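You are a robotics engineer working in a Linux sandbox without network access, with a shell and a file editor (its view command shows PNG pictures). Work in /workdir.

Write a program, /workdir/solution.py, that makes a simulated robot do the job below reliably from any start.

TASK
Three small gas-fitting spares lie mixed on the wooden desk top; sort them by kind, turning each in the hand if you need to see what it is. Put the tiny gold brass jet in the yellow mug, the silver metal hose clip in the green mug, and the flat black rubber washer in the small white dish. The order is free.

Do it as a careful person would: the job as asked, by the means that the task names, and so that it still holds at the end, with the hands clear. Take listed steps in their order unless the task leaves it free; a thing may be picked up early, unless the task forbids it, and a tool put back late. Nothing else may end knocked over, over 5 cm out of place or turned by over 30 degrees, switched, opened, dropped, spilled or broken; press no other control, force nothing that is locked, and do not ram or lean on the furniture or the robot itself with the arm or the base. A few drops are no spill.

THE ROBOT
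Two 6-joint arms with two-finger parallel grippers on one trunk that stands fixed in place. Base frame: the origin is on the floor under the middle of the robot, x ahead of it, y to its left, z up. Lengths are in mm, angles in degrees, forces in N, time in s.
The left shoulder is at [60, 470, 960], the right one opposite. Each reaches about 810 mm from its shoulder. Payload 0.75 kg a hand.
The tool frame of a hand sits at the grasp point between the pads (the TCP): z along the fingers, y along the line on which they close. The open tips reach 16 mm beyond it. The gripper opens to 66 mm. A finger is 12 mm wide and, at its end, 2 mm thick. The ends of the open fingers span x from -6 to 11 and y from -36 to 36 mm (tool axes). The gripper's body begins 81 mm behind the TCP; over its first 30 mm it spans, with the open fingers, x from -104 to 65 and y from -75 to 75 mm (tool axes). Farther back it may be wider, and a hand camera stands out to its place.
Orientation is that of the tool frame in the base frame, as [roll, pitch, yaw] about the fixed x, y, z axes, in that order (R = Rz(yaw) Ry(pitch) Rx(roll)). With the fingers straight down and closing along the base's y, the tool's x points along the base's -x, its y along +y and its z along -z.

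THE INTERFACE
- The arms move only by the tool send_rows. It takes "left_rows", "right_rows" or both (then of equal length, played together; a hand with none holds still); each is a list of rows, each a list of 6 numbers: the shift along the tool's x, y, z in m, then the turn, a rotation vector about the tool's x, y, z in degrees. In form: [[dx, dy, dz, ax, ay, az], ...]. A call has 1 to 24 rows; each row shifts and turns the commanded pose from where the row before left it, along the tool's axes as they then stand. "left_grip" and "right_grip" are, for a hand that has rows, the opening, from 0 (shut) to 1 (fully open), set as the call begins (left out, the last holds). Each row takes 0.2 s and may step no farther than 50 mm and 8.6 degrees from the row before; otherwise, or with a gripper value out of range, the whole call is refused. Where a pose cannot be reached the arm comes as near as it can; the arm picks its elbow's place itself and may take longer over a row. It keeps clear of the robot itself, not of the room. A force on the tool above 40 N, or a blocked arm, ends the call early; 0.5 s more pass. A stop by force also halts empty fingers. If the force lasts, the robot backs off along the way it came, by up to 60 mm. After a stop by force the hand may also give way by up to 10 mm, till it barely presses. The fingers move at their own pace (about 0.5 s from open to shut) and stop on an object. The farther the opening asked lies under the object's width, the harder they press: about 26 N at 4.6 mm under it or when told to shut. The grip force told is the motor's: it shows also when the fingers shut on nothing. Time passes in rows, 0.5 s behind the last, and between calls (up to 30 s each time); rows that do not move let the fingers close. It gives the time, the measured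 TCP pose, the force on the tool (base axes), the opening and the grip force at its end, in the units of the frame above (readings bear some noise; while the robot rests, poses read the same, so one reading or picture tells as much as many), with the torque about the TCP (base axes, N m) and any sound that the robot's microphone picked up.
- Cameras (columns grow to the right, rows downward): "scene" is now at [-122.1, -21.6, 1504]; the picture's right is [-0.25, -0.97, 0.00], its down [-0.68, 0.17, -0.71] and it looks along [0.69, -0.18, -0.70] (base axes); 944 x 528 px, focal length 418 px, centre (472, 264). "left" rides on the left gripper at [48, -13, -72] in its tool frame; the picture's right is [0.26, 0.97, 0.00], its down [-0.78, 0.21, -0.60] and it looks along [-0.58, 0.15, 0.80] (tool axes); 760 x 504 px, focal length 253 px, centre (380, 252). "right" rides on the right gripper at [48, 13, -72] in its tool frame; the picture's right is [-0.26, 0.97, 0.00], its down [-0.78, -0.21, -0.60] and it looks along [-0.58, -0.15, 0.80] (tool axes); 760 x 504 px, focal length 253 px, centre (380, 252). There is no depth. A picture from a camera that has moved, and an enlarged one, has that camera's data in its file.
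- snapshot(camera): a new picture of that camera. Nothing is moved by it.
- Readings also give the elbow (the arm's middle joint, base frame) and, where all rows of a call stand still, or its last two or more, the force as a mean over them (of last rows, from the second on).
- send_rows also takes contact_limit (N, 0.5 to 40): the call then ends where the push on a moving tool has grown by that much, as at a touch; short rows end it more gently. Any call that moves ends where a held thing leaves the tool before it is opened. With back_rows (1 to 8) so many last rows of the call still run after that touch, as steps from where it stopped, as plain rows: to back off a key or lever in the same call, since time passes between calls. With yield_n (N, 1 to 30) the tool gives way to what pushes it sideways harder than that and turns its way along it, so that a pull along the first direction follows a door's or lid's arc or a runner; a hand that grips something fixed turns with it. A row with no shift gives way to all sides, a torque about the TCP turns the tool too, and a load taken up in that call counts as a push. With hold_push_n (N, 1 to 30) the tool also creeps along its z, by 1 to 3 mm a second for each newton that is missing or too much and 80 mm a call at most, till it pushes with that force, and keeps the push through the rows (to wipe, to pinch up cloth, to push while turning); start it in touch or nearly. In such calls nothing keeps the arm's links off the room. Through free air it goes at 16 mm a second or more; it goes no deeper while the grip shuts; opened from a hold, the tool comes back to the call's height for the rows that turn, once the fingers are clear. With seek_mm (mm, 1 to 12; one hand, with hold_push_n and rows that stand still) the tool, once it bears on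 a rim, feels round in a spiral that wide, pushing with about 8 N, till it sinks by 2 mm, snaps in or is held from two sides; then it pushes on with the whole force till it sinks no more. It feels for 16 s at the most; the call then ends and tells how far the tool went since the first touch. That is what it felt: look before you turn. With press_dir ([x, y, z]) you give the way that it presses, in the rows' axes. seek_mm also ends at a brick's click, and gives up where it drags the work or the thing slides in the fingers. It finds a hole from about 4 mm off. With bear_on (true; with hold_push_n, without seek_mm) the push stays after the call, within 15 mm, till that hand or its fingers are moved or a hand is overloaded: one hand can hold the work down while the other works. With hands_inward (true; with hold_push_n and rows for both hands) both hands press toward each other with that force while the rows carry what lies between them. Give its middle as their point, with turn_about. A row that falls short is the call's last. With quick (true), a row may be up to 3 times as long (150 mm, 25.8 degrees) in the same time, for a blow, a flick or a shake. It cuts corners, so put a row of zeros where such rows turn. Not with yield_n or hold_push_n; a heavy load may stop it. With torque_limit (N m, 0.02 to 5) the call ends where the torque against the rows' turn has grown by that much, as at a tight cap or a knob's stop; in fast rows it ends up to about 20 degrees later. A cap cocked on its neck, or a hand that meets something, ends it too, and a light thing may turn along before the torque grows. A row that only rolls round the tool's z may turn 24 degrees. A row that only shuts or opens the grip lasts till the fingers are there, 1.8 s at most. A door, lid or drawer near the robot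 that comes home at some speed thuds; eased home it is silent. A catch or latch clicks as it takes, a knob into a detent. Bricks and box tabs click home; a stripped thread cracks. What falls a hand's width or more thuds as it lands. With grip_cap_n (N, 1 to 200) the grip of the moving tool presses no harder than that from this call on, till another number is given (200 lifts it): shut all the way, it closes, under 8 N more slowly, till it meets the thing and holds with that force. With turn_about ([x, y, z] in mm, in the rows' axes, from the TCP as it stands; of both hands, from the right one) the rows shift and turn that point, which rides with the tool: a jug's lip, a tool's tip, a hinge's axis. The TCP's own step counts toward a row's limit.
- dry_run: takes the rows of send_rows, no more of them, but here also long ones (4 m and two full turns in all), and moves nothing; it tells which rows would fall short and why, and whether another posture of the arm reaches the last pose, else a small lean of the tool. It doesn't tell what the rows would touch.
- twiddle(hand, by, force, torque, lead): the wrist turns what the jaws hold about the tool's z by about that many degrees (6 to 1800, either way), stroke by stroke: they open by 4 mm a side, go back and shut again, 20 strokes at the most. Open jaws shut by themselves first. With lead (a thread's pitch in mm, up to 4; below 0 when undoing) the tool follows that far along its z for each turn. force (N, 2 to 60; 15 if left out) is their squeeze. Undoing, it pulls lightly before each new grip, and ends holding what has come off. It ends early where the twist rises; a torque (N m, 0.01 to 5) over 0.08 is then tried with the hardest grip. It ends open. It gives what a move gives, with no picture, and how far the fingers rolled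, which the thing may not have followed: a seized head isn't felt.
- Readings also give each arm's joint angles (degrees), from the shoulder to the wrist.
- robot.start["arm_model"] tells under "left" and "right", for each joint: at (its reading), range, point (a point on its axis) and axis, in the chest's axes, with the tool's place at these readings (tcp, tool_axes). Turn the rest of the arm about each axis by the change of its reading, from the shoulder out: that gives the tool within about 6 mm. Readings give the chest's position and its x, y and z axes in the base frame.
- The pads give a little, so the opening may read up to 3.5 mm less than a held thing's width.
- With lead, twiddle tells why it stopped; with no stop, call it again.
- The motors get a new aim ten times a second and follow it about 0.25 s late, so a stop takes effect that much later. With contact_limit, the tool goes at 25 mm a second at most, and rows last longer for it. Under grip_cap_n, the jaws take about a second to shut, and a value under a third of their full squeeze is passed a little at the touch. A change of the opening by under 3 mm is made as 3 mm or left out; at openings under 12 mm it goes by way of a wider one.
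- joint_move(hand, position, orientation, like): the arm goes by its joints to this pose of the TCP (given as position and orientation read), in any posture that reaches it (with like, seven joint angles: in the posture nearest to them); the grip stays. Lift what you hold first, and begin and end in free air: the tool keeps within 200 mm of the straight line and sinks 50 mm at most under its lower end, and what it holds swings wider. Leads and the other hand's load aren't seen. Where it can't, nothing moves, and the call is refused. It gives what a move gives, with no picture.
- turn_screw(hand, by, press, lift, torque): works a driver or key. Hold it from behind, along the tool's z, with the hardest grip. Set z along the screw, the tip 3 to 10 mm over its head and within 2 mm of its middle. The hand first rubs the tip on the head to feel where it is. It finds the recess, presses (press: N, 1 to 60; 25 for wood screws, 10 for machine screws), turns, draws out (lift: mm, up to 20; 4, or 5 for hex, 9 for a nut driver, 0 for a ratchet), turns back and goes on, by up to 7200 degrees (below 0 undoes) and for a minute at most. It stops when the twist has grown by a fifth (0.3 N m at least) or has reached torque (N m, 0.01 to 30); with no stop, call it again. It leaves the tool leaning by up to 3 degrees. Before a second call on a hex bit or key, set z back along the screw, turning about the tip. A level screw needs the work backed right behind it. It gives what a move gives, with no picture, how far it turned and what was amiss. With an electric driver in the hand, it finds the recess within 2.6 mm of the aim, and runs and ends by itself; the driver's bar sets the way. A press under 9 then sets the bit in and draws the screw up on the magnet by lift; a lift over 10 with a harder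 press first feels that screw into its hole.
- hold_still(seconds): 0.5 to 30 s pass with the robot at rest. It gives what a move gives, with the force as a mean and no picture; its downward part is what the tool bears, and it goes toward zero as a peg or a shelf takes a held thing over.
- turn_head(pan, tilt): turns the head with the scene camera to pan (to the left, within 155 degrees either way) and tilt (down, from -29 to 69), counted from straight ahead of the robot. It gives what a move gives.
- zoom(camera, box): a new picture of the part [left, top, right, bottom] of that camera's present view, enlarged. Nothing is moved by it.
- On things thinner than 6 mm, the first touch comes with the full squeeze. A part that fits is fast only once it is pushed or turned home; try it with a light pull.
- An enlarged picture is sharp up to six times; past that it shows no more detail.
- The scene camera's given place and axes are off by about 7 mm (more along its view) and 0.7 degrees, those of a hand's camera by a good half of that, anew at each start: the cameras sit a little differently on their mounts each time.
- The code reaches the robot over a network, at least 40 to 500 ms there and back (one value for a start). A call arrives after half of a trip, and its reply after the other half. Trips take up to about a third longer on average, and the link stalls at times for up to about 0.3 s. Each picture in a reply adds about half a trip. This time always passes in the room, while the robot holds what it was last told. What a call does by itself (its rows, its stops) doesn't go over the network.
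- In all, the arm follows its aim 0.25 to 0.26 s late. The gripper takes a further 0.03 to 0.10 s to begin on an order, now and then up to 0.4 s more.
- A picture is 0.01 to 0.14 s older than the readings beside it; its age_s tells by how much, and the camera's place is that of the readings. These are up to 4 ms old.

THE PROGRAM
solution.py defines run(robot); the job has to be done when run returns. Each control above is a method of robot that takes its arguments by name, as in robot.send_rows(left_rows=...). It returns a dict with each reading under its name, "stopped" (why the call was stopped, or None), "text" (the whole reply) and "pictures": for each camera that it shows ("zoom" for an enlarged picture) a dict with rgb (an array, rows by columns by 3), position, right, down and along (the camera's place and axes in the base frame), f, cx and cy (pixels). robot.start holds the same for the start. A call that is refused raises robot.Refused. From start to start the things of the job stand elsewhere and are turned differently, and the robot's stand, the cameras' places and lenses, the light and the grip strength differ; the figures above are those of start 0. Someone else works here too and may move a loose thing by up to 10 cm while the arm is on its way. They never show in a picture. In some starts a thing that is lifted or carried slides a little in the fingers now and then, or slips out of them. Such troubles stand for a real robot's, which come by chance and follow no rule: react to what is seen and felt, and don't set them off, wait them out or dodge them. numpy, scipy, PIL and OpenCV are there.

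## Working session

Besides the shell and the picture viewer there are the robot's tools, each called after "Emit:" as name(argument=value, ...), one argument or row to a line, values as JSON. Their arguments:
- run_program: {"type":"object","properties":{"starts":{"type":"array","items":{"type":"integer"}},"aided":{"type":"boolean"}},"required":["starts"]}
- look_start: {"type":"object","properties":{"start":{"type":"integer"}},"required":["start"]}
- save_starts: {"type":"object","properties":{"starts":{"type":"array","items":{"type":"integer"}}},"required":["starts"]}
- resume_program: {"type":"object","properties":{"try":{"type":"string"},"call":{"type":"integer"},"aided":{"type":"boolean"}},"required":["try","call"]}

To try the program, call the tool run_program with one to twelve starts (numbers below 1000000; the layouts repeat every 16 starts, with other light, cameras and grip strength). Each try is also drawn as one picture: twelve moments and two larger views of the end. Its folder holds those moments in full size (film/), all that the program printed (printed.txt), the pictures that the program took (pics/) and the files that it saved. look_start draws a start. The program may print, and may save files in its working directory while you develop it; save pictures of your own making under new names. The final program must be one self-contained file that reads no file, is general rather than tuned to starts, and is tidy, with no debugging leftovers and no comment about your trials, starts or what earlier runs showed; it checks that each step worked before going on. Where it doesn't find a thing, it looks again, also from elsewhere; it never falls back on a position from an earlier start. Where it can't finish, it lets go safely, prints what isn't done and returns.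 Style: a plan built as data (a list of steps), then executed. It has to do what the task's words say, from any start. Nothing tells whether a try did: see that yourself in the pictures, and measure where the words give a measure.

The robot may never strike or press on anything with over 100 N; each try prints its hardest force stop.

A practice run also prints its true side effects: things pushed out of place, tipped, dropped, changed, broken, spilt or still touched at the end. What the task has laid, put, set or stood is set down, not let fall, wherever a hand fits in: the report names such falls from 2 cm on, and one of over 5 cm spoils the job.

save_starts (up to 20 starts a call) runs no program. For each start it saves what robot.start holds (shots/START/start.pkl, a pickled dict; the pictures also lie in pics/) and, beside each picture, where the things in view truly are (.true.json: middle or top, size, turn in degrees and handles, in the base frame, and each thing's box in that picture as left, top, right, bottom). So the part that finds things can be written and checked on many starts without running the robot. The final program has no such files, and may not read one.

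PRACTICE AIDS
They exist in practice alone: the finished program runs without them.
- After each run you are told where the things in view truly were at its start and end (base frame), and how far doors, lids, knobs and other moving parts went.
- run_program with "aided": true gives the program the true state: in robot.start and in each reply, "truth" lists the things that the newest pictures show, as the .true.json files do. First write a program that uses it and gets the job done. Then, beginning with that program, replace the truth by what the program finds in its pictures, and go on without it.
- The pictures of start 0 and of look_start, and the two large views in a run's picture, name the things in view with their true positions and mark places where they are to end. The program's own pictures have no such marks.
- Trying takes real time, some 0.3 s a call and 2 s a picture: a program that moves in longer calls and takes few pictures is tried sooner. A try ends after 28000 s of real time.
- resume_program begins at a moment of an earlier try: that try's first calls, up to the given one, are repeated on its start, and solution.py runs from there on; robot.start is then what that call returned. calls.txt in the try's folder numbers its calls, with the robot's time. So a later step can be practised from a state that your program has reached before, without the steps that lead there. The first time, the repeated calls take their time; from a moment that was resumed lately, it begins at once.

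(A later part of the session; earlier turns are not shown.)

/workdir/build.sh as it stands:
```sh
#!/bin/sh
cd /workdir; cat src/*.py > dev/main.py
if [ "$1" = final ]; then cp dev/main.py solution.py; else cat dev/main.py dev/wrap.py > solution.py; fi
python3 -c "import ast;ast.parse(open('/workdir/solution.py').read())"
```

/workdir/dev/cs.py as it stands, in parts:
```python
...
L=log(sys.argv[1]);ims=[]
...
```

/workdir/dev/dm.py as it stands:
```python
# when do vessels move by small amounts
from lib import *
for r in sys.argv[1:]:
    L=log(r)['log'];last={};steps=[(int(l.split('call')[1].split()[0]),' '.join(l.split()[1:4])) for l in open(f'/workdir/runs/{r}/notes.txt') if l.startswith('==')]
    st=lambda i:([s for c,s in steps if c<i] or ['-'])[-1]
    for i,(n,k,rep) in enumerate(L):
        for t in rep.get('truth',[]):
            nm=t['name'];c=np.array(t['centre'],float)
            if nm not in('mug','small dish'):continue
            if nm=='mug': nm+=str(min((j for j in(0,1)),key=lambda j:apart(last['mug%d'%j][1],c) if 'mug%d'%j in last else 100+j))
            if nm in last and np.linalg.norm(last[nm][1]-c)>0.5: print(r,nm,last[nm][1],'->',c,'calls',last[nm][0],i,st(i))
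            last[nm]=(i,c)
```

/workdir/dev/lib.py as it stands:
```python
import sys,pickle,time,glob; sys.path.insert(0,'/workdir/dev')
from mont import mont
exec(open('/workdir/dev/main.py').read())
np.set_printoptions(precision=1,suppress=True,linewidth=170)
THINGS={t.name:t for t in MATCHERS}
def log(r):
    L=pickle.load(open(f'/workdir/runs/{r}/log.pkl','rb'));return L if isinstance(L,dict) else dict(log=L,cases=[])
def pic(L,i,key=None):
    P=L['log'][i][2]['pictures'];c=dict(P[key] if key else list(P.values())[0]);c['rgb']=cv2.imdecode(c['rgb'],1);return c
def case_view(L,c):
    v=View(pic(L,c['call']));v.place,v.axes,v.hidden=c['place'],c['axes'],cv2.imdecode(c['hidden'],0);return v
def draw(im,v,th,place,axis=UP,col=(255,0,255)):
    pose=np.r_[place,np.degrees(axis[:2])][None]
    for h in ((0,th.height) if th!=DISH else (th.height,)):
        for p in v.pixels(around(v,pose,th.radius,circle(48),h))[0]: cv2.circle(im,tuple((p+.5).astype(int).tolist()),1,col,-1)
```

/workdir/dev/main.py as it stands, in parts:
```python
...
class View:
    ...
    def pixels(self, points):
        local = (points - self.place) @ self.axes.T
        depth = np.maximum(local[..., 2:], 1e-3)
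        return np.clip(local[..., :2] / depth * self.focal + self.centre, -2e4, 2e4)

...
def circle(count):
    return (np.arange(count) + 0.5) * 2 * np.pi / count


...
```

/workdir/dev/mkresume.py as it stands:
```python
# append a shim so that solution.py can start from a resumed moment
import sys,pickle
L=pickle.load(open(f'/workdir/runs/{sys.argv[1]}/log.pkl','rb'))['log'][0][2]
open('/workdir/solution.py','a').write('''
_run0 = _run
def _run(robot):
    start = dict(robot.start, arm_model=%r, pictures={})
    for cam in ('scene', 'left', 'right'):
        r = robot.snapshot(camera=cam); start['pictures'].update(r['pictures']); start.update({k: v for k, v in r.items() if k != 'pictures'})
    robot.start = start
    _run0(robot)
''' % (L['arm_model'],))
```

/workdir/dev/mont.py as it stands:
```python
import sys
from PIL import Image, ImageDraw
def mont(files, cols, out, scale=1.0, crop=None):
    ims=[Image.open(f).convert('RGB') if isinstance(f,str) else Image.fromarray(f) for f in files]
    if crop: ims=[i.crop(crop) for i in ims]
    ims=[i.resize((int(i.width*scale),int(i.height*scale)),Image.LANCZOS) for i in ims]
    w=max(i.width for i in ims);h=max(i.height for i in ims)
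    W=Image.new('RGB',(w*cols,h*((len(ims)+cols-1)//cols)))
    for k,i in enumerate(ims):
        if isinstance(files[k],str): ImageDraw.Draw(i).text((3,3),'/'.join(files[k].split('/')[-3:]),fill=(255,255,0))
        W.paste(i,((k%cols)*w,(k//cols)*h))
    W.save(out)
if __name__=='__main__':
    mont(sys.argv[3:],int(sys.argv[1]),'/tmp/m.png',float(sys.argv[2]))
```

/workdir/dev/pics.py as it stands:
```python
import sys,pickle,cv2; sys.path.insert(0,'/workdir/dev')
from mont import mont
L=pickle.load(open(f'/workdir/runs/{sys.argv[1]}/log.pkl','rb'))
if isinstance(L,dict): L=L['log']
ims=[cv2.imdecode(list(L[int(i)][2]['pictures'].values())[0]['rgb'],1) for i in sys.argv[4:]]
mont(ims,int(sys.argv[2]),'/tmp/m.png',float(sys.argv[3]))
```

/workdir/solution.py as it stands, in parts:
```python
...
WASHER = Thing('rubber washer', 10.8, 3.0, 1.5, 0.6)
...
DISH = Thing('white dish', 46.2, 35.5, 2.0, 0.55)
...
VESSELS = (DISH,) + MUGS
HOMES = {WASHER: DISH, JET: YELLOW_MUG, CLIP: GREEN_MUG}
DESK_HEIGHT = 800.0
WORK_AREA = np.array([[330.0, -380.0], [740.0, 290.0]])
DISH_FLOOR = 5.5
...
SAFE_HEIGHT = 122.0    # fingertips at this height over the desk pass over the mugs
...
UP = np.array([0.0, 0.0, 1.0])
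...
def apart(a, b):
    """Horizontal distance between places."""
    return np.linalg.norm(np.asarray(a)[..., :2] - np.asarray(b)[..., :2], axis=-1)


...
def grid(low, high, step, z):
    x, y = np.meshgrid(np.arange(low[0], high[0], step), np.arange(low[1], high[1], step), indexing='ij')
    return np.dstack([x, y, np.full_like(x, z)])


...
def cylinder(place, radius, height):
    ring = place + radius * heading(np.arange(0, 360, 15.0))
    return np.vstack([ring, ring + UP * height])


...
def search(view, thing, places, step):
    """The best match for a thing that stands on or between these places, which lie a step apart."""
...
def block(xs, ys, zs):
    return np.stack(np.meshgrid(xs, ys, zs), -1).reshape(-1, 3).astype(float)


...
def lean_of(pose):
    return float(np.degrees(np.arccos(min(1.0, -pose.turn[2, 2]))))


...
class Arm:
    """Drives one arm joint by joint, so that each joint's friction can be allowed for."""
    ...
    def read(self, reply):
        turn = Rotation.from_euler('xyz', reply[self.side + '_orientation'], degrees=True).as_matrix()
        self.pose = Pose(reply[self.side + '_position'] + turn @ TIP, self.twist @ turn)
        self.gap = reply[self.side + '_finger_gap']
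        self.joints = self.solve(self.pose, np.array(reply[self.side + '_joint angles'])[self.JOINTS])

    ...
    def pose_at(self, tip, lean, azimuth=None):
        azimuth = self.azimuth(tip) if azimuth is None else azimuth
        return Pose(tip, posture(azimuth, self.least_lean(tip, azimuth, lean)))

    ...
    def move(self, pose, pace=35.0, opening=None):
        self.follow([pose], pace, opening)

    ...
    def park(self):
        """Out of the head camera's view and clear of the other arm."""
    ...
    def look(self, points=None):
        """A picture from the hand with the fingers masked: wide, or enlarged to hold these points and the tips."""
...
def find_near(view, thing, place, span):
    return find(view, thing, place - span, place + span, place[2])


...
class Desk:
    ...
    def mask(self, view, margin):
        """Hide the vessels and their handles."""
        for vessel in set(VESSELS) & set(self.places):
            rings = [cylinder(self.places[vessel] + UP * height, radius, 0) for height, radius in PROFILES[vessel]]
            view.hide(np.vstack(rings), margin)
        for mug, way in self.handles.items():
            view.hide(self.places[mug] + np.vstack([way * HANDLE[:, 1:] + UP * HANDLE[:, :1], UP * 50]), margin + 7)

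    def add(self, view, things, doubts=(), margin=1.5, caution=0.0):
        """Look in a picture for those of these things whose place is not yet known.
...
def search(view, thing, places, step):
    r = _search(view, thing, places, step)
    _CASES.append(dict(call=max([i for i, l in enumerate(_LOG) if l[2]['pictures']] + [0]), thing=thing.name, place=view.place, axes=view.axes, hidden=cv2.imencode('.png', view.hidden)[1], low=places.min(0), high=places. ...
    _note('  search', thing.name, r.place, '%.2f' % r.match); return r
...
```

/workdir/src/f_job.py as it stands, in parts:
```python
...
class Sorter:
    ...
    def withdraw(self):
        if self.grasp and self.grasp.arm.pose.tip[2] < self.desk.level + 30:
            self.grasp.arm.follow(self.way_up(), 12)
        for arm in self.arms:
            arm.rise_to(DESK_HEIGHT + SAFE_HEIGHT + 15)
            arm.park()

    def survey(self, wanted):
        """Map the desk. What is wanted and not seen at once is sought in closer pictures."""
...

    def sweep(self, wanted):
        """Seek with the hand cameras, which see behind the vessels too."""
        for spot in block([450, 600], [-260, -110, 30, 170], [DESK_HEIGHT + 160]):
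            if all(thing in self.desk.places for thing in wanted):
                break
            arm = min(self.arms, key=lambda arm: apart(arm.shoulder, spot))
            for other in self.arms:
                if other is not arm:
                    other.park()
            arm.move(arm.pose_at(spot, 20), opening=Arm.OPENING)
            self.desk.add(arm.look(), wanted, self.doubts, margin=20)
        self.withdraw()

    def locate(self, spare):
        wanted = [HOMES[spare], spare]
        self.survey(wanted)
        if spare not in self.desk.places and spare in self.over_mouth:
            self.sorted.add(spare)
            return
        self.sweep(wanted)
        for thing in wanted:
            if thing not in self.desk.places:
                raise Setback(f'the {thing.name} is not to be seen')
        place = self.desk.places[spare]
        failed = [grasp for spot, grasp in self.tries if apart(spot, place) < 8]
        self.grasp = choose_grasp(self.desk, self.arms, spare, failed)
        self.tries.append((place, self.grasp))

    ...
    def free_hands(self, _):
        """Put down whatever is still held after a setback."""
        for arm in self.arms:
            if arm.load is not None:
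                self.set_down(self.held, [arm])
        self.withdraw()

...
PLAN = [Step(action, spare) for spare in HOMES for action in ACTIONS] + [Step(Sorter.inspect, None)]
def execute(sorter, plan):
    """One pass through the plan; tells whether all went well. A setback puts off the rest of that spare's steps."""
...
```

View /tmp/m.png

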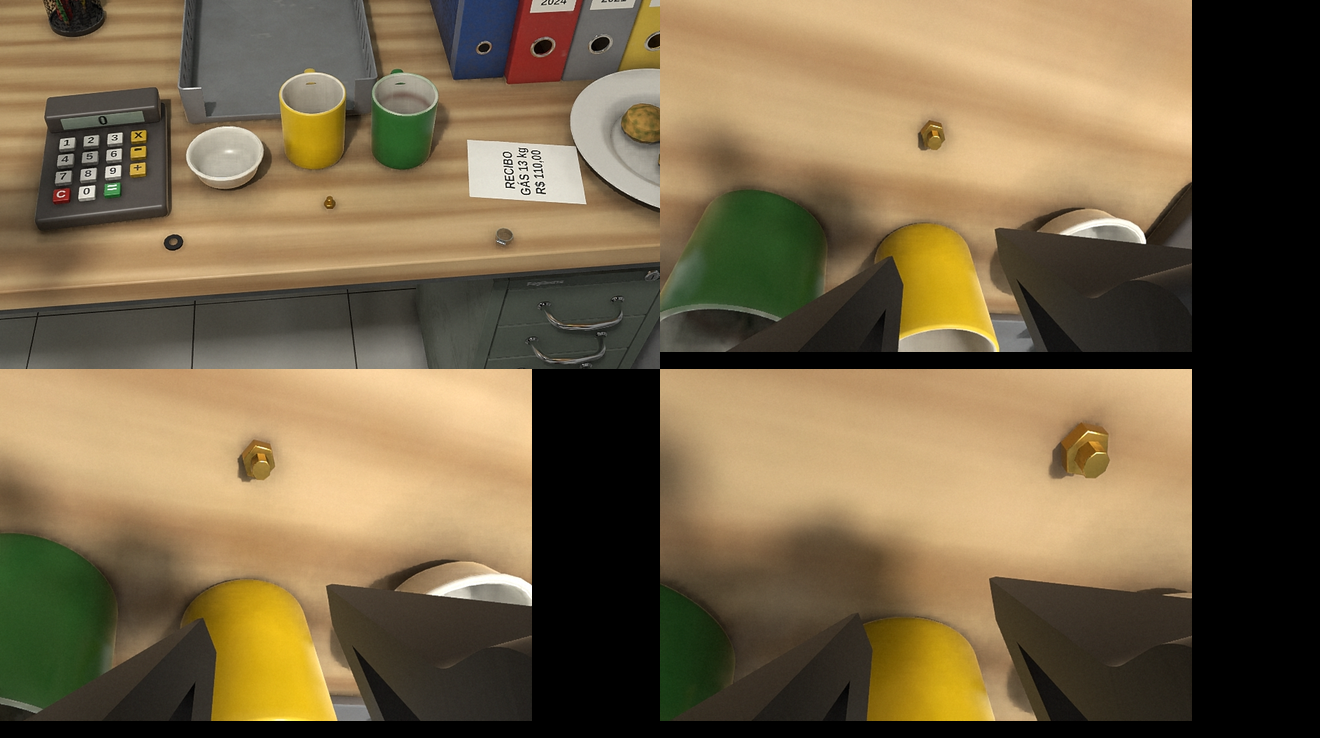

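```bash
cd /workdir && ./build.sh && python3 dev/mkresume.py 013_start13
```

```text
(no output)
```

Emit:
resume_program(
  try="013_start13",
  call=35,
  aided=true,
)

```text
start 13: the program ran to its end; ended at 225 s after 108 calls; force stops 0; side effects: none; picture: runs/017_start13/film.png
truly, at the start (base frame, mm): brass jet middle [501.0, -128.0, 806.0], turned -25.0 degrees; mug middle [608.0, -40.0, 847.0], turned 0.0 degrees; hose clip middle [430.0, -64.0, 804.0], turned 113.0 degrees; mug middle [598.0, -150.0, 847.0], turned 0.0 degrees; gas washer middle [519.0, -27.0, 801.0], turned 92.0 degrees; small dish middle [498.0, 70.0, 818.0], turned -168.0 degrees; gas receipt middle [530.0, -300.0, 800.0], its own corners [[469.0, -360.0, 800.0], [567.0, -378.0, 800.0], [591.0, -240.0, 800.0], [493.0, -222.0, 800.0]], 100% lying open; calculator equals key middle [518.0, 201.0, 825.0], slid to -0.0 (shut 0.0, open 3.0); calculator zero key middle [516.0, 230.0, 825.0], slid to -0.0 (shut 0.0, open 3.0); calculator plus key middle [549.0, 175.0, 825.0], slid to -0.0 (shut 0.0, open 3.0); calculator clear key middle [514.0, 259.0, 825.0], slid to -0.0 (shut 0.0, open 3.0); calculator nine key middle [547.0, 204.0, 825.0], slid to -0.0 (shut 0.0, open 3.0); calculator eight key middle [545.0, 232.0, 825.0], slid to -0.0 (shut 0.0, open 3.0); calculator minus key middle [578.0, 177.0, 825.0], slid to -0.0 (shut 0.0, open 3.0); calculator seven key middle [543.0, 261.0, 825.0], slid to -0.0 (shut 0.0, open 3.0); calculator six key middle [576.0, 206.0, 825.0], slid to -0.0 (shut 0.0, open 3.0)
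truly, at the end (base frame, mm): mug middle [614.0, -48.0, 847.0], turned 2.0 degrees; hose clip middle [591.0, -138.0, 811.0], turned 108.0 degrees; mug middle [598.0, -150.0, 847.0], turned 0.0 degrees; gas washer middle [499.0, 70.0, 805.0], turned -16.0 degrees; small dish middle [500.0, 69.0, 818.0], turned -168.0 degrees; calculator clear key middle [514.0, 259.0, 825.0], slid to -0.0 (shut 0.0, open 3.0); calculator zero key middle [516.0, 230.0, 825.0], slid to -0.0 (shut 0.0, open 3.0); garlic roll middle [508.0, -491.0, 823.0]; gas receipt middle [530.0, -300.0, 800.0], its own corners [[469.0, -360.0, 800.0], [567.0, -378.0, 800.0], [591.0, -240.0, 800.0], [493.0, -222.0, 800.0]], 100% lying open; calculator equals key middle [518.0, 201.0, 825.0], slid to -0.0 (shut 0.0, open 3.0); calculator seven key middle [543.0, 261.0, 825.0], slid to -0.0 (shut 0.0, open 3.0); calculator eight key middle [545.0, 232.0, 825.0], slid to -0.0 (shut 0.0, open 3.0); calculator nine key middle [547.0, 204.0, 825.0], slid to -0.0 (shut 0.0, open 3.0); calculator four key middle [571.0, 263.0, 825.0], slid to -0.0 (shut 0.0, open 3.0); calculator five key middle [574.0, 234.0, 825.0], slid to -0.0 (shut 0.0, open 3.0); calculator plus key middle [549.0, 175.0, 825.0], slid to -0.0 (shut 0.0, open 3.0)
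truly, parts that move: calculator equals key slides from 0 (shut) to 3 (open) mm: -0 at the start, -0 to -0 on the way, -0 at the end; calculator zero key slides from 0 (shut) to 3 (open) mm: -0 at the start, -0 to -0 on the way, -0 at the end; calculator plus key slides from 0 (shut) to 3 (open) mm: -0 at the start, -0 to -0 on the way, -0 at the end; calculator clear key slides from 0 (shut) to 3 (open) mm: -0 at the start, -0 to -0 on the way, -0 at the end; calculator nine key slides from 0 (shut) to 3 (open) mm: -0 at the start, -0 to -0 on the way, -0 at the end; calculator eight key slides from 0 (shut) to 3 (open) mm: -0 at the start, -0 to -0 on the way, -0 at the end; calculator minus key slides from 0 (shut) to 3 (open) mm: -0 at the start, -0 to -0 on the way, -0 at the end; calculator seven key slides from 0 (shut) to 3 (open) mm: -0 at the start, -0 to -0 on the way, -0 at the end
Done: rubber washer into the white dish
Done: brass jet into the yellow mug
Done: hose clip into the green mug
calls 108 pics 35 cpu 16
```

```bash
cd /workdir && awk '/== land rubber/,/== free_hands brass/' runs/017_start13/notes.txt | cut -c1-170; cd dev; python3 dm.py 017_start13; grep -o "pic call [0-9]*" ../runs/017_start13/notes.txt | head -16 | tr '\n' ' '; python3 pics.py 017_start13 3 0.55 10 13 15 17 19 8
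```

```text
== land rubber washer call 19 t 76.8
  move#20 l to [576.1   4.1 809.5] d [ 4.8 -4.3 -6.3] off [ 0.5  1.1 -0.4] rot [0.3 0.2 0.1] gap 37.1 F [-19.3  18.5   3.8] lag [ 0.01 -0.46 -0.71 -0.41 -0.28  0.29]
  move#21 l to [576.1   4.1 806. ] d [-0.5 -1.1 -3.1] off [ 0.4  0.6 -0.9] rot [0.1 0.2 0.3] gap 37.1 F [ 2.6 -3.9  5.2] lag [ 0.19 -0.62  0.61 -0.13 -0.7   0.09]
  move#22 l to [576.1   4.1 802.5] d [-0.4 -0.6 -2.6] off [-0.8  0.7 -0.6] rot [ 0.3  0.1 -0.1] gap 37.3 F [ 9.6 -9.6  8.3] lag [ 0.11 -0.36  0.15  0.03 -0.52  0.25]
  move#23 l to [576.1   4.1 799. ] d [ 0.8 -0.7 -2.9] off [-0.2 -1.2  3.3] rot [-0.3 -0.1  0.1] gap 36.9 F [-20.1  21.9   5. ] lag [ 0.09 -0.15 -0.77 -0.22 -0.4   0.13]
  move#24 l to [576.1   4.1 795.5] d [ 0.2  1.2 -6.8] off [ 0.4 -1.9  6.9] rot [-0.5 -0.1  0. ] gap 36.9 F [-11.7  10.7   7.3] lag [-0.03  0.06 -0.52 -0.64 -0.67  0.53]
  move#25 l to [576.1   4.1 799.4] d [-0.4  1.9 -3. ] off [ 0.6 -2.4  2.8] rot [-0.5 -0.5 -0.4] gap 37.1 F [ 7.4 -7.1  6.9] lag [-0.06 -0.25  0.18  0.01 -0.02  0.28]
  TOUCH 802.2
== grip rubber washer call 25 t 86.7
== carry rubber washer call 27 t 89.1
  [pic call 28 zoom]
  search white dish [496.1  68.4 802.2] 0.72
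  search yellow mug [596.1 -51.8 802.2] 0.67
  search green mug [ 581.5 -153.4  802.2] 0.81
  RELEASE lean 19 entry [ 2.2 -2.  43.5] deep [ 2.2 -2.   5.5]
  PATH 579,5,12 557,16,50 553,20,50 548,24,50 544,27,50 539,31,50 534,35,50 530,38,50 525,43,50 519,47,56 514,52,56 509,56,56 503,61,56 498,65,56
  move#29 l to [498.4  65.5 851.7] d [-81.1  60.   50. ] off [-0.6  2.5 -4.7] rot [0.6 0.1 0.1] gap 19.8 F [ 6.5 -6.2  3.8] lag [ 0.01 -0.62 -0.18  0.1  -0.13 -0.02]
  [pic call 30 snapshot]
  search white dish [496.3  68.9 802.2] 0.94
  measure white dish [497.6  68.6 800.6] [-0.3 -0.3] 0.94
== put rubber washer call 30 t 92.9
  move#31 l to [499.6  66.4 844.1] d [ 1.8 -1.6 -2.9] off [ 0.7 -0.6  2.9] rot [-0.2 -0.4  0.1] gap 19.8 F [-10.5   8.    3.5] lag [-0.08 -0.11 -0.89 -0.09 -0.11 -0.08]
  move#32 l to [499.6  66.4 844.1] d [-0.7  0.6 -2.9] off [ 0.3 -0.2  1.9] rot [-0.1 -0.4  0.1] gap 19.8 F [-0.4  0.2  4.3] lag [-0.13  0.1  -1.08  0.13  0.56 -0.33]
  move#33 l to [499.6  66.4 812.1] d [ -0.3   0.2 -33.9] off [-3.9  3.7 -4.6] rot [0.8 0.7 0.1] gap 19.8 F [-6.8  5.3  6.3] lag [-0.19  0.07 -0.45  0.39 -0.5  -0.61]
  move#34 l to [499.6  66.4 808.6] d [ 3.9 -3.7  1.1] off [ 0.4 -1.5 -0.3] rot [-0.2 -0.3 -0.3] gap 19.8 F [-13.3  11.1   3.1] lag [-0.25 -0.02 -1.02  0.3  -0.03 -0.28]
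  move#35 l to [499.6  66.4 805.1] d [-0.4  1.5 -3.2] off [ 0.5 -1.5  1.8] rot [-0.5  0.   0.3] gap 19.8 F [ 4.1 -4.   8. ] lag [-0.14  0.15 -0.17 -0.06  0.12  0.06]
  move#36 l to [499.6  66.4 801.6] d [-0.5  1.5 -5.3] off [ 1.3 -1.4  2.4] rot [-0.3 -0.5 -0.6] gap 19.8 F [ 2.6 -2.3  9.1] lag [-0.18  0.23 -0.25 -0.15 -0.11  0.1 ]
  move#37 l to [499.6  66.4 798.1] d [-1.3  1.4 -5.9] off [ 3.  -2.9  5.5] rot [-0.8 -0.9 -0.2] gap 19.8 F [ 4.  -3.  11.1] lag [-0.17  0.48 -0.26 -0.12  0.35  0.44]
  move#38 l to [499.6  66.4 794.6] d [-3.   2.9 -9. ] off [ 3.  -2.8  8.9] rot [-0.8 -1.   0.3] gap 19.8 F [-3.8  3.3  9.5] lag [-0.23  0.81 -0.19  0.17  0.88 -0.28]
  move#39 l to [499.6  66.4 803.5] d [-3.   2.8  0. ] off [ 0.3 -0.8  1.3] rot [-0.  -0.  -0.2] gap 19.8 F [-2.2  0.1 -6.8] lag [-0.18 -2.53 -0.72  0.18  0.24 -0.22]
  TOUCH 804.8
  move#41 l to [499.6  66.4 844.1] d [-0.5  0.9 38.8] off [-0.2  0.2 -3.1] rot [0.  0.3 0.1] gap 28.8 F [ 2.6 -3.6 -8.3] lag [-0.1  -2.86 -0.94 -0.31  0.49  0.26]
== confirm rubber washer call 41 t 112.9
  [pic call 42 zoom]
  lens [-1.2 -2.9 -2.2] 0.77
  search rubber washer [497.4  68.9 806.1] 0.94
== free_hands brass jet call 42 t 112.9
017_start13 mug0 [608. -40. 847.] -> [610. -42. 847.] calls 17 18 approach rubber washer
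017_start13 mug0 [610. -42. 847.] -> [612. -46. 847.] calls 19 20 land rubber washer
017_start13 mug0 [612. -46. 847.] -> [613. -47. 848.] calls 22 23 land rubber washer
017_start13 mug0 [613. -47. 848.] -> [613. -48. 847.] calls 23 24 land rubber washer
017_start13 mug0 [613. -48. 847.] -> [614. -48. 847.] calls 24 25 land rubber washer
017_start13 small dish [498.  70. 818.] -> [499.  69. 818.] calls 33 34 put rubber washer
017_start13 small dish [499.  69. 818.] -> [500.  69. 818.] calls 35 36 put rubber washer
017_start13 small dish [500.  69. 818.] -> [502.  67. 818.] calls 36 37 put rubber washer
017_start13 small dish [502.  67. 818.] -> [500.  69. 818.] calls 38 39 put rubber washer
pic call 1 pic call 2 pic call 3 pic call 7 pic call 8 pic call 10 pic call 11 pic call 13 pic call 15 pic call 17 pic call 19 pic call 28 pic call 30 pic call 42 pic call 45 pic call 47 
```

View /tmp/m.png

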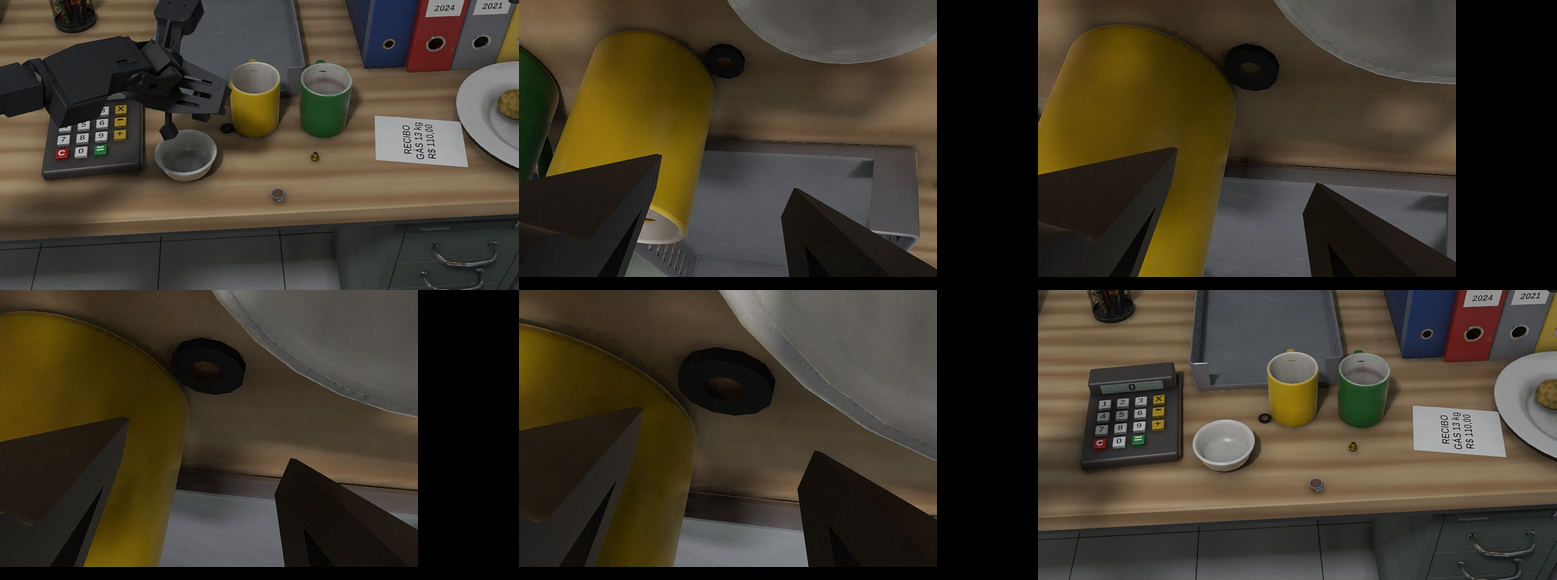

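```bash
cd /workdir && python3 - <<'E'
p='src/f_job.py';s=open(p).read()
old=s[s.index("    def sweep(self, wanted):"):s.index("        for thing in wanted:\n            if thing not in self.desk.places:\n                raise Setback")]
new='''    def hover(self, spot):
        """Bring the nearer hand high over this spot, with the other one out of its way."""
        near, far = sorted(self.arms, key=lambda arm: apart(arm.shoulder, spot))
        far.park()
        near.move(near.pose_at(np.r_[spot[:2], DESK_HEIGHT + SAFE_HEIGHT + 25], 10), opening=Arm.OPENING)
        return near

    def sweep(self, wanted):
        """Seek with the hand cameras, which see behind the vessels too."""
        for spot in block([450, 620], [-260, -110, 30, 170], [DESK_HEIGHT]):
            if any(thing not in self.desk.places for thing in wanted):
                self.desk.add(self.hover(spot).look(), wanted, self.doubts, margin=20)

    def fell_home(self, spare):
        """Has a spare that is gone from the desk slipped into its own vessel? Only the dish can be seen into."""
        if HOMES[spare] != DISH or DISH not in self.desk.places:
            return spare in self.over_mouth
        place = self.desk.places[DISH]
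        view = self.hover(place).look(cylinder(place, DISH.radius + 30, DISH.height))
        place = find_near(view, DISH, place, 35)
        return place is not None and find_near(view, spare, place + UP * DISH_FLOOR, 24) is not None

    def locate(self, spare):
        wanted = [HOMES[spare], spare]
        self.survey(wanted)
        self.sweep(wanted)
        if spare not in self.desk.places and self.fell_home(spare):
            self.sorted.add(spare)
            return
        self.withdraw()
'''
s=s.replace(old,new)
open(p,'w').write(s)
E
./build.sh && cat > dev/exp3.py <<'E'

_run0 = _run
def _run(robot):
    s = Sorter(robot)
    def scan():
        s.free_hands(None); s.survey(list(VESSELS))
        known = {t: p for t, p in s.desk.places.items() if t in HOMES}
        for spot in block([450, 620], [-260, -110, 30, 170], [DESK_HEIGHT]):
            arm = s.hover(spot); view = arm.look(); s.desk.mask(view, 20); out = []
            for t in HOMES:
                r = search(view, t, grid(*WORK_AREA, t.edge, 800).reshape(-1, 3), t.edge)
                out.append('%s %.2f %s' % (t.name[:3], r.match, 'd%.0f' % apart(r.place, known[t]) if t in known and r.place is not None else r.place))
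            print(len(_LOG) - 1, spot[:2], arm.side[0], 'lean %.0f' % lean_of(arm.pose), ' | '.join(out))
        print('in dish', s.fell_home(WASHER))
    scan()
    execute(s, PLAN)
    scan()
    s.free_hands(None)
E
cat dev/exp3.py >> solution.py
```

```text
(no output)
```

Emit:
run_program(
  starts=[14,22],
  aided=true,
)

```text
start 14: the program ran to its end; ended at 297 s after 160 calls; force stops 0; side effects: none; picture: runs/018_start14/film.png
truly, at the start (base frame, mm): brass jet middle [464.0, -103.0, 806.0], turned 64.0 degrees; mug middle [623.0, -51.0, 847.0], turned -6.0 degrees; hose clip middle [533.0, -132.0, 804.0], turned -40.0 degrees; mug middle [648.0, -150.0, 847.0], turned 0.0 degrees; gas washer middle [507.0, 86.0, 801.0], turned -162.0 degrees; small dish middle [593.0, 67.0, 818.0], turned 72.0 degrees; calculator equals key middle [568.0, 201.0, 825.0], slid to -0.0 (shut 0.0, open 3.0); calculator zero key middle [566.0, 230.0, 825.0], slid to -0.0 (shut 0.0, open 3.0); gas receipt middle [580.0, -300.0, 800.0], its own corners [[519.0, -360.0, 800.0], [617.0, -378.0, 800.0], [641.0, -240.0, 800.0], [543.0, -222.0, 800.0]], 100% lying open; calculator plus key middle [599.0, 175.0, 825.0], slid to -0.0 (shut 0.0, open 3.0); calculator clear key middle [564.0, 259.0, 825.0], slid to -0.0 (shut 0.0, open 3.0); calculator nine key middle [597.0, 204.0, 825.0], slid to -0.0 (shut 0.0, open 3.0); calculator eight key middle [595.0, 232.0, 825.0], slid to -0.0 (shut 0.0, open 3.0); calculator minus key middle [628.0, 177.0, 825.0], slid to -0.0 (shut 0.0, open 3.0); calculator seven key middle [593.0, 261.0, 825.0], slid to -0.0 (shut 0.0, open 3.0)
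truly, at the end (base frame, mm): mug middle [623.0, -51.0, 847.0], turned -6.0 degrees; mug middle [648.0, -150.0, 847.0], turned 0.0 degrees; gas washer middle [590.0, 66.0, 805.0], turned -151.0 degrees; small dish middle [586.0, 70.0, 818.0], turned 68.0 degrees; calculator clear key middle [564.0, 259.0, 825.0], slid to -0.0 (shut 0.0, open 3.0); calculator zero key middle [566.0, 230.0, 825.0], slid to -0.0 (shut 0.0, open 3.0); calculator equals key middle [568.0, 201.0, 825.0], slid to -0.0 (shut 0.0, open 3.0); calculator seven key middle [593.0, 261.0, 825.0], slid to -0.0 (shut 0.0, open 3.0); garlic roll middle [558.0, -491.0, 823.0]; gas receipt middle [580.0, -300.0, 800.0], its own corners [[519.0, -360.0, 800.0], [617.0, -378.0, 800.0], [641.0, -240.0, 800.0], [543.0, -222.0, 800.0]], 100% lying open; calculator eight key middle [595.0, 232.0, 825.0], slid to -0.0 (shut 0.0, open 3.0)
truly, parts that move: calculator equals key slides from 0 (shut) to 3 (open) mm: -0 at the start, -0 to -0 on the way, -0 at the end; calculator zero key slides from 0 (shut) to 3 (open) mm: -0 at the start, -0 to -0 on the way, -0 at the end; calculator plus key slides from 0 (shut) to 3 (open) mm: -0 at the start, -0 to -0 on the way, -0 at the end; calculator clear key slides from 0 (shut) to 3 (open) mm: -0 at the start, -0 to -0 on the way, -0 at the end; calculator nine key slides from 0 (shut) to 3 (open) mm: -0 at the start, -0 to -0 on the way, -0 at the end; calculator eight key slides from 0 (shut) to 3 (open) mm: -0 at the start, -0 to -0 on the way, -0 at the end; calculator minus key slides from 0 (shut) to 3 (open) mm: -0 at the start, -0 to -0 on the way, -0 at the end; calculator seven key slides from 0 (shut) to 3 (open) mm: -0 at the start, -0 to -0 on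 the way, -0 at the end
9 [ 450. -260.] r lean 10 rub 0.31 d197 | bra 0.70 d27 | hos 0.38 d80
11 [ 620. -260.] r lean 17 rub 0.20 d391 | bra 0.84 d124 | hos 0.32 d57
13 [ 450. -110.] r lean 10 rub 0.33 d232 | bra 0.64 d15 | hos 0.71 d12
15 [ 620. -110.] r lean 35 rub 0.23 d100 | bra 0.00 d212 | hos 0.19 d385
18 [450.  30.] l lean 15 rub 0.94 d7 | bra 0.85 d7 | hos 0.65 d225
20 [620.  30.] l lean 48 rub 0.28 d476 | bra 0.81 d143 | hos 0.35 d248
22 [450. 170.] l lean 10 rub 0.96 d8 | bra 0.57 d333 | hos 0.83 d222
24 [620. 170.] l lean 27 rub 0.21 d152 | bra 0.66 d106 | hos 0.14 d304
in dish False
142 [ 450. -260.] r lean 10 rub 0.38 [ 439.6 -359.1  800. ] | bra 0.36 [ 591.2 -102.8  800. ] | hos 0.21 [ 678.3 -240.4  800. ]
144 [ 620. -260.] r lean 18 rub 0.24 [ 600.2 -293.6  800. ] | bra 0.89 [570.6   4.4 800. ] | hos 0.33 [ 595.1 -100.6  800. ]
146 [ 450. -110.] r lean 11 rub 0.27 [417.9  43.2 800. ] | bra 0.09 [411.7 136.2 800. ] | hos 0.26 [575.5  17.6 800. ]
148 [ 620. -110.] r lean 35 rub 0.22 [561.1 200.  800. ] | bra 0.11 [ 646.8 -203.5  800. ] | hos 0.22 [557.3 252.9 800. ]
151 [450.  30.] l lean 15 rub 0.32 [429.6 -82.6 800. ] | bra 0.21 [619.2 202.4 800. ] | hos 0.20 [ 631.2 -369.4  800. ]
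153 [620.  30.] l lean 48 rub 0.28 [727.6 150.6 800. ] | bra 0.18 [ 594.4 -202.6  800. ] | hos 0.46 [ 624.6 -374.7  800. ]
155 [450. 170.] l lean 11 rub 0.34 [436.5 -21.1 800. ] | bra 0.42 [680.4 180.3 800. ] | hos 0.15 [736.6 163.8 800. ]
157 [620. 170.] l lean 28 rub 0.18 [652.3 256.7 800. ] | bra 0.31 [662.5 184.5 800. ] | hos 0.16 [619.6 134.3 800. ]
in dish False
calls 160 pics 54 cpu 37

start 22: the program ran to its end; ended at 258 s after 158 calls; force stops 0; side effects: none; picture: runs/018_start22/film.png
truly, at the start (base frame, mm): brass jet middle [483.0, 33.0, 806.0], turned 178.0 degrees; mug middle [569.0, -33.0, 847.0], turned 179.0 degrees; hose clip middle [481.0, -169.0, 804.0], turned 92.0 degrees; mug middle [576.0, -154.0, 847.0], turned 180.0 degrees; gas washer middle [442.0, 124.0, 801.0], turned -135.0 degrees; small dish middle [560.0, 70.0, 818.0], turned -90.0 degrees; calculator equals key middle [518.0, 202.0, 825.0], slid to -0.0 (shut 0.0, open 3.0); calculator zero key middle [516.0, 231.0, 825.0], slid to -0.0 (shut 0.0, open 3.0); calculator clear key middle [514.0, 259.0, 825.0], slid to -0.0 (shut 0.0, open 3.0); calculator plus key middle [549.0, 175.0, 825.0], slid to -0.0 (shut 0.0, open 3.0); calculator nine key middle [547.0, 204.0, 825.0], slid to -0.0 (shut 0.0, open 3.0); calculator eight key middle [545.0, 233.0, 825.0], slid to -0.0 (shut 0.0, open 3.0); calculator seven key middle [543.0, 261.0, 825.0], slid to -0.0 (shut 0.0, open 3.0); calculator minus key middle [578.0, 177.0, 825.0], slid to -0.0 (shut 0.0, open 3.0); calculator six key middle [575.0, 206.0, 825.0], slid to -0.0 (shut 0.0, open 3.0); calculator five key middle [573.0, 235.0, 825.0], slid to -0.0 (shut 0.0, open 3.0)
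truly, at the end (base frame, mm): mug middle [569.0, -33.0, 847.0], turned 179.0 degrees; mug middle [576.0, -154.0, 847.0], turned 180.0 degrees; gas washer middle [571.0, 62.0, 805.0], turned -132.0 degrees; small dish middle [561.0, 72.0, 818.0], turned -90.0 degrees; calculator clear key middle [514.0, 259.0, 825.0], slid to -0.0 (shut 0.0, open 3.0); calculator zero key middle [516.0, 231.0, 825.0], slid to -0.0 (shut 0.0, open 3.0); calculator seven key middle [543.0, 261.0, 825.0], slid to -0.0 (shut 0.0, open 3.0); calculator equals key middle [518.0, 202.0, 825.0], slid to -0.0 (shut 0.0, open 3.0); garlic roll middle [508.0, -491.0, 823.0]; gas receipt middle [530.0, -300.0, 800.0], its own corners [[469.0, -360.0, 800.0], [567.0, -378.0, 800.0], [591.0, -240.0, 800.0], [493.0, -222.0, 800.0]], 100% lying open; calculator eight key middle [545.0, 233.0, 825.0], slid to -0.0 (shut 0.0, open 3.0); calculator nine key middle [547.0, 204.0, 825.0], slid to -0.0 (shut 0.0, open 3.0); calculator four key middle [571.0, 264.0, 825.0], slid to -0.0 (shut 0.0, open 3.0); calculator five key middle [573.0, 235.0, 825.0], slid to -0.0 (shut 0.0, open 3.0); calculator plus key middle [549.0, 175.0, 825.0], slid to -0.0 (shut 0.0, open 3.0); calculator six key middle [575.0, 206.0, 825.0], slid to -0.0 (shut 0.0, open 3.0)
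truly, parts that move: calculator equals key slides from 0 (shut) to 3 (open) mm: -0 at the start, -0 to -0 on the way, -0 at the end; calculator zero key slides from 0 (shut) to 3 (open) mm: -0 at the start, -0 to -0 on the way, -0 at the end; calculator clear key slides from 0 (shut) to 3 (open) mm: -0 at the start, -0 to -0 on the way, -0 at the end; calculator plus key slides from 0 (shut) to 3 (open) mm: -0 at the start, -0 to -0 on the way, -0 at the end; calculator nine key slides from 0 (shut) to 3 (open) mm: -0 at the start, -0 to -0 on the way, -0 at the end; calculator eight key slides from 0 (shut) to 3 (open) mm: -0 at the start, -0 to -0 on the way, -0 at the end; calculator seven key slides from 0 (shut) to 3 (open) mm: -0 at the start, -0 to -0 on the way, -0 at the end; calculator minus key slides from 0 (shut) to 3 (open) mm: -0 at the start, -0 to -0 on the way, -0 at the end
9 [ 450. -260.] r lean 10 rub 0.32 d450 | bra 0.04 d101 | hos 0.73 d6
11 [ 620. -260.] r lean 18 rub 0.81 d583 | bra 0.00 d426 | hos 0.45 d323
13 [ 450. -110.] r lean 10 rub 0.29 d133 | bra 0.05 d234 | hos 0.61 d14
15 [ 620. -110.] r lean 35 rub 0.11 d150 | bra 0.17 d280 | hos 0.11 d254
18 [450.  30.] l lean 15 rub 0.22 d126 | bra 0.63 d26 | hos 0.28 d176
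20 [620.  30.] l lean 48 rub 0.23 d301 | bra 0.00 d269 | hos 0.24 d376
22 [450. 170.] l lean 10 rub 0.91 d26 | bra 0.50 d183 | hos 0.86 d274
24 [620. 170.] l lean 27 rub 0.07 d222 | bra 0.16 d183 | hos 0.22 d353
in dish False
140 [ 450. -260.] r lean 11 rub 0.25 [ 525.9 -274.9  800. ] | bra 0.15 [410.2 124.4 800. ] | hos 0.26 [ 604.8 -210.1  800. ]
142 [ 620. -260.] r lean 18 rub 0.80 [ 720.1 -373.6  800. ] | bra 0.01 [ 717.9 -367.7  800. ] | hos 0.46 [ 719.5 -370.8  800. ]
144 [ 450. -110.] r lean 10 rub 0.26 [ 695.7 -374.9  800. ] | bra 0.16 [350.1 212.6 800. ] | hos 0.25 [ 686.  -371.5  800. ]
146 [ 620. -110.] r lean 35 rub 0.18 [ 725.8 -313.8  800. ] | bra 0.18 [613.7 286.  800. ] | hos 0.22 [604. 211. 800.]
149 [450.  30.] l lean 15 rub 0.24 [589.3 183.5 800. ] | bra 0.26 [585.3 178.6 800. ] | hos 0.19 [692.8 140.5 800. ]
151 [620.  30.] l lean 48 rub 0.27 [728.  114.2 800. ] | bra 0.00 [711.4 175.8 800. ] | hos 0.21 [709.3 181.5 800. ]
153 [450. 170.] l lean 11 rub 0.25 [595.5 241.5 800. ] | bra 0.58 [618.8 163.4 800. ] | hos 0.22 [692.4 146.5 800. ]
155 [620. 170.] l lean 27 rub 0.08 [594.9 171.4 800. ] | bra 0.11 [605.9 161.7 800. ] | hos 0.18 [648.1 -47.  800. ]
in dish True
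calls 158 pics 55 cpu 38
```

```bash
cd /workdir/dev && cat cs.py | head -20; cat > sw.py <<'E'
from lib import *
ims=[]
for a in sys.argv[3:]:
    r,i=a.split(':');i=int(i);L=log(r);im=None
    for c in L['cases']:
        if c['call']!=i: continue
        v=case_view(L,c)
        if im is None: im=v.rgb.astype(np.uint8).copy(); im[v.hidden>0]=im[v.hidden>0]//2+[0,0,90]
        if c['found'] is not None and c['match']>0.4:
            p=v.pixels(c['found']).astype(int);cv2.circle(im,tuple(p.tolist()),16,(255,0,255),1);cv2.putText(im,'%s %.2f'%(c['thing'][:3],c['match']),tuple((p+[16,0]).tolist()),0,.6,(255,0,255),2)
    cv2.putText(im,a,(5,20),0,.6,(255,255,255),2);ims.append(cv2.resize(im,(760,504)))
n=int(sys.argv[1]);s=float(sys.argv[2])
while len(ims)%n: ims.append(0*ims[0])
M=np.vstack([np.hstack(ims[i:i+n]) for i in range(0,len(ims),n)]);cv2.imwrite('/tmp/m.png',cv2.resize(M,None,fx=s,fy=s,interpolation=cv2.INTER_AREA)[...,::-1])
E
tail -12 ../runs/018_start14/notes.txt | cut -c1-120; python3 sw.py 3 0.68 018_start14:11 018_start14:20 018_start14:22 018_start14:144 018_start22:11 018_start22:153 018_start14:158 018_start14:24 018_start22:22
```

```text
from lib import *
L=log(sys.argv[1]);ims=[]
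for i in map(int,sys.argv[4:]):
    cs=[c for c in L['cases'] if c['call']==i];v=case_view(L,cs[-1]);im=np.clip(255*(v.rgb/255)**0.7,0,255).astype(np.uint8)
    cv2.drawContours(im,cv2.findContours(v.hidden,cv2.RETR_LIST,cv2.CHAIN_APPROX_NONE)[0],-1,(0,255,255),1)
    for c in cs:
        if c['found'] is not None: draw(im,v,THINGS[c['thing']],c['found'])
    cv2.putText(im,'%d %.2f'%(i,cs[-1]['match']),(5,30),0,1,(255,255,0),2);ims.append(im)
mont(ims,int(sys.argv[2]),'/tmp/m.png',float(sys.argv[3]))
  search hose clip [736.6 163.8 800. ] 0.15
  move#156 l to [620. 170. 947.] d [169.1  -3.   -3.7] off [ 2.7 -2.6  4.6] rot [-0.6 -0.8 -0.1] gap 65.7 F [ 1.6 -1.4  
  [pic call 157 snapshot]
  search rubber washer [652.3 256.7 800. ] 0.18
  search brass jet [662.5 184.5 800. ] 0.31
  search hose clip [619.6 134.3 800. ] 0.16
  move#158 l to [593.4  78.3 947. ] d [-29.3 -89.1  -4.6] off [ 0.1 -0.2  2.9] rot [-0.2 -0.1  0.1] gap 65.7 F [-19.3  1
  [pic call 159 zoom]
  lens [-4.8  0.8  9.9] 0.79
  search white dish [585.2  71.6 800. ] 0.77
  search rubber washer [591.5  68.1 805.5] 0.04
  move#160 l to [ 259.9  338.3 1075.1] d [-333.6  260.1  125.2] off [-2.   1.   6.9] rot [-0.9 -1.8 -0.3] gap 65.7 F [ 8Traceback (most recent call last):
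  File "/workdir/dev/sw.py", line 11, in <module>
    cv2.putText(im,a,(5,20),0,.6,(255,255,255),2);ims.append(cv2.resize(im,(760,504)))
                                                             ~~~~~~~~~~^^^^^^^^^^^^^^
cv2.error: OpenCV(4.12.0) /io/opencv/modules/imgproc/src/resize.cpp:4208: error: (-215:Assertion failed) !ssize.empty() in function 'resize'
```

```bash
cd /workdir/dev && python3 sw.py 3 0.68 018_start14:11 018_start14:20 018_start14:22 018_start14:144 018_start22:11 018_start22:153 018_start14:159 018_start14:24 018_start22:22
```

```text
(no output)
```

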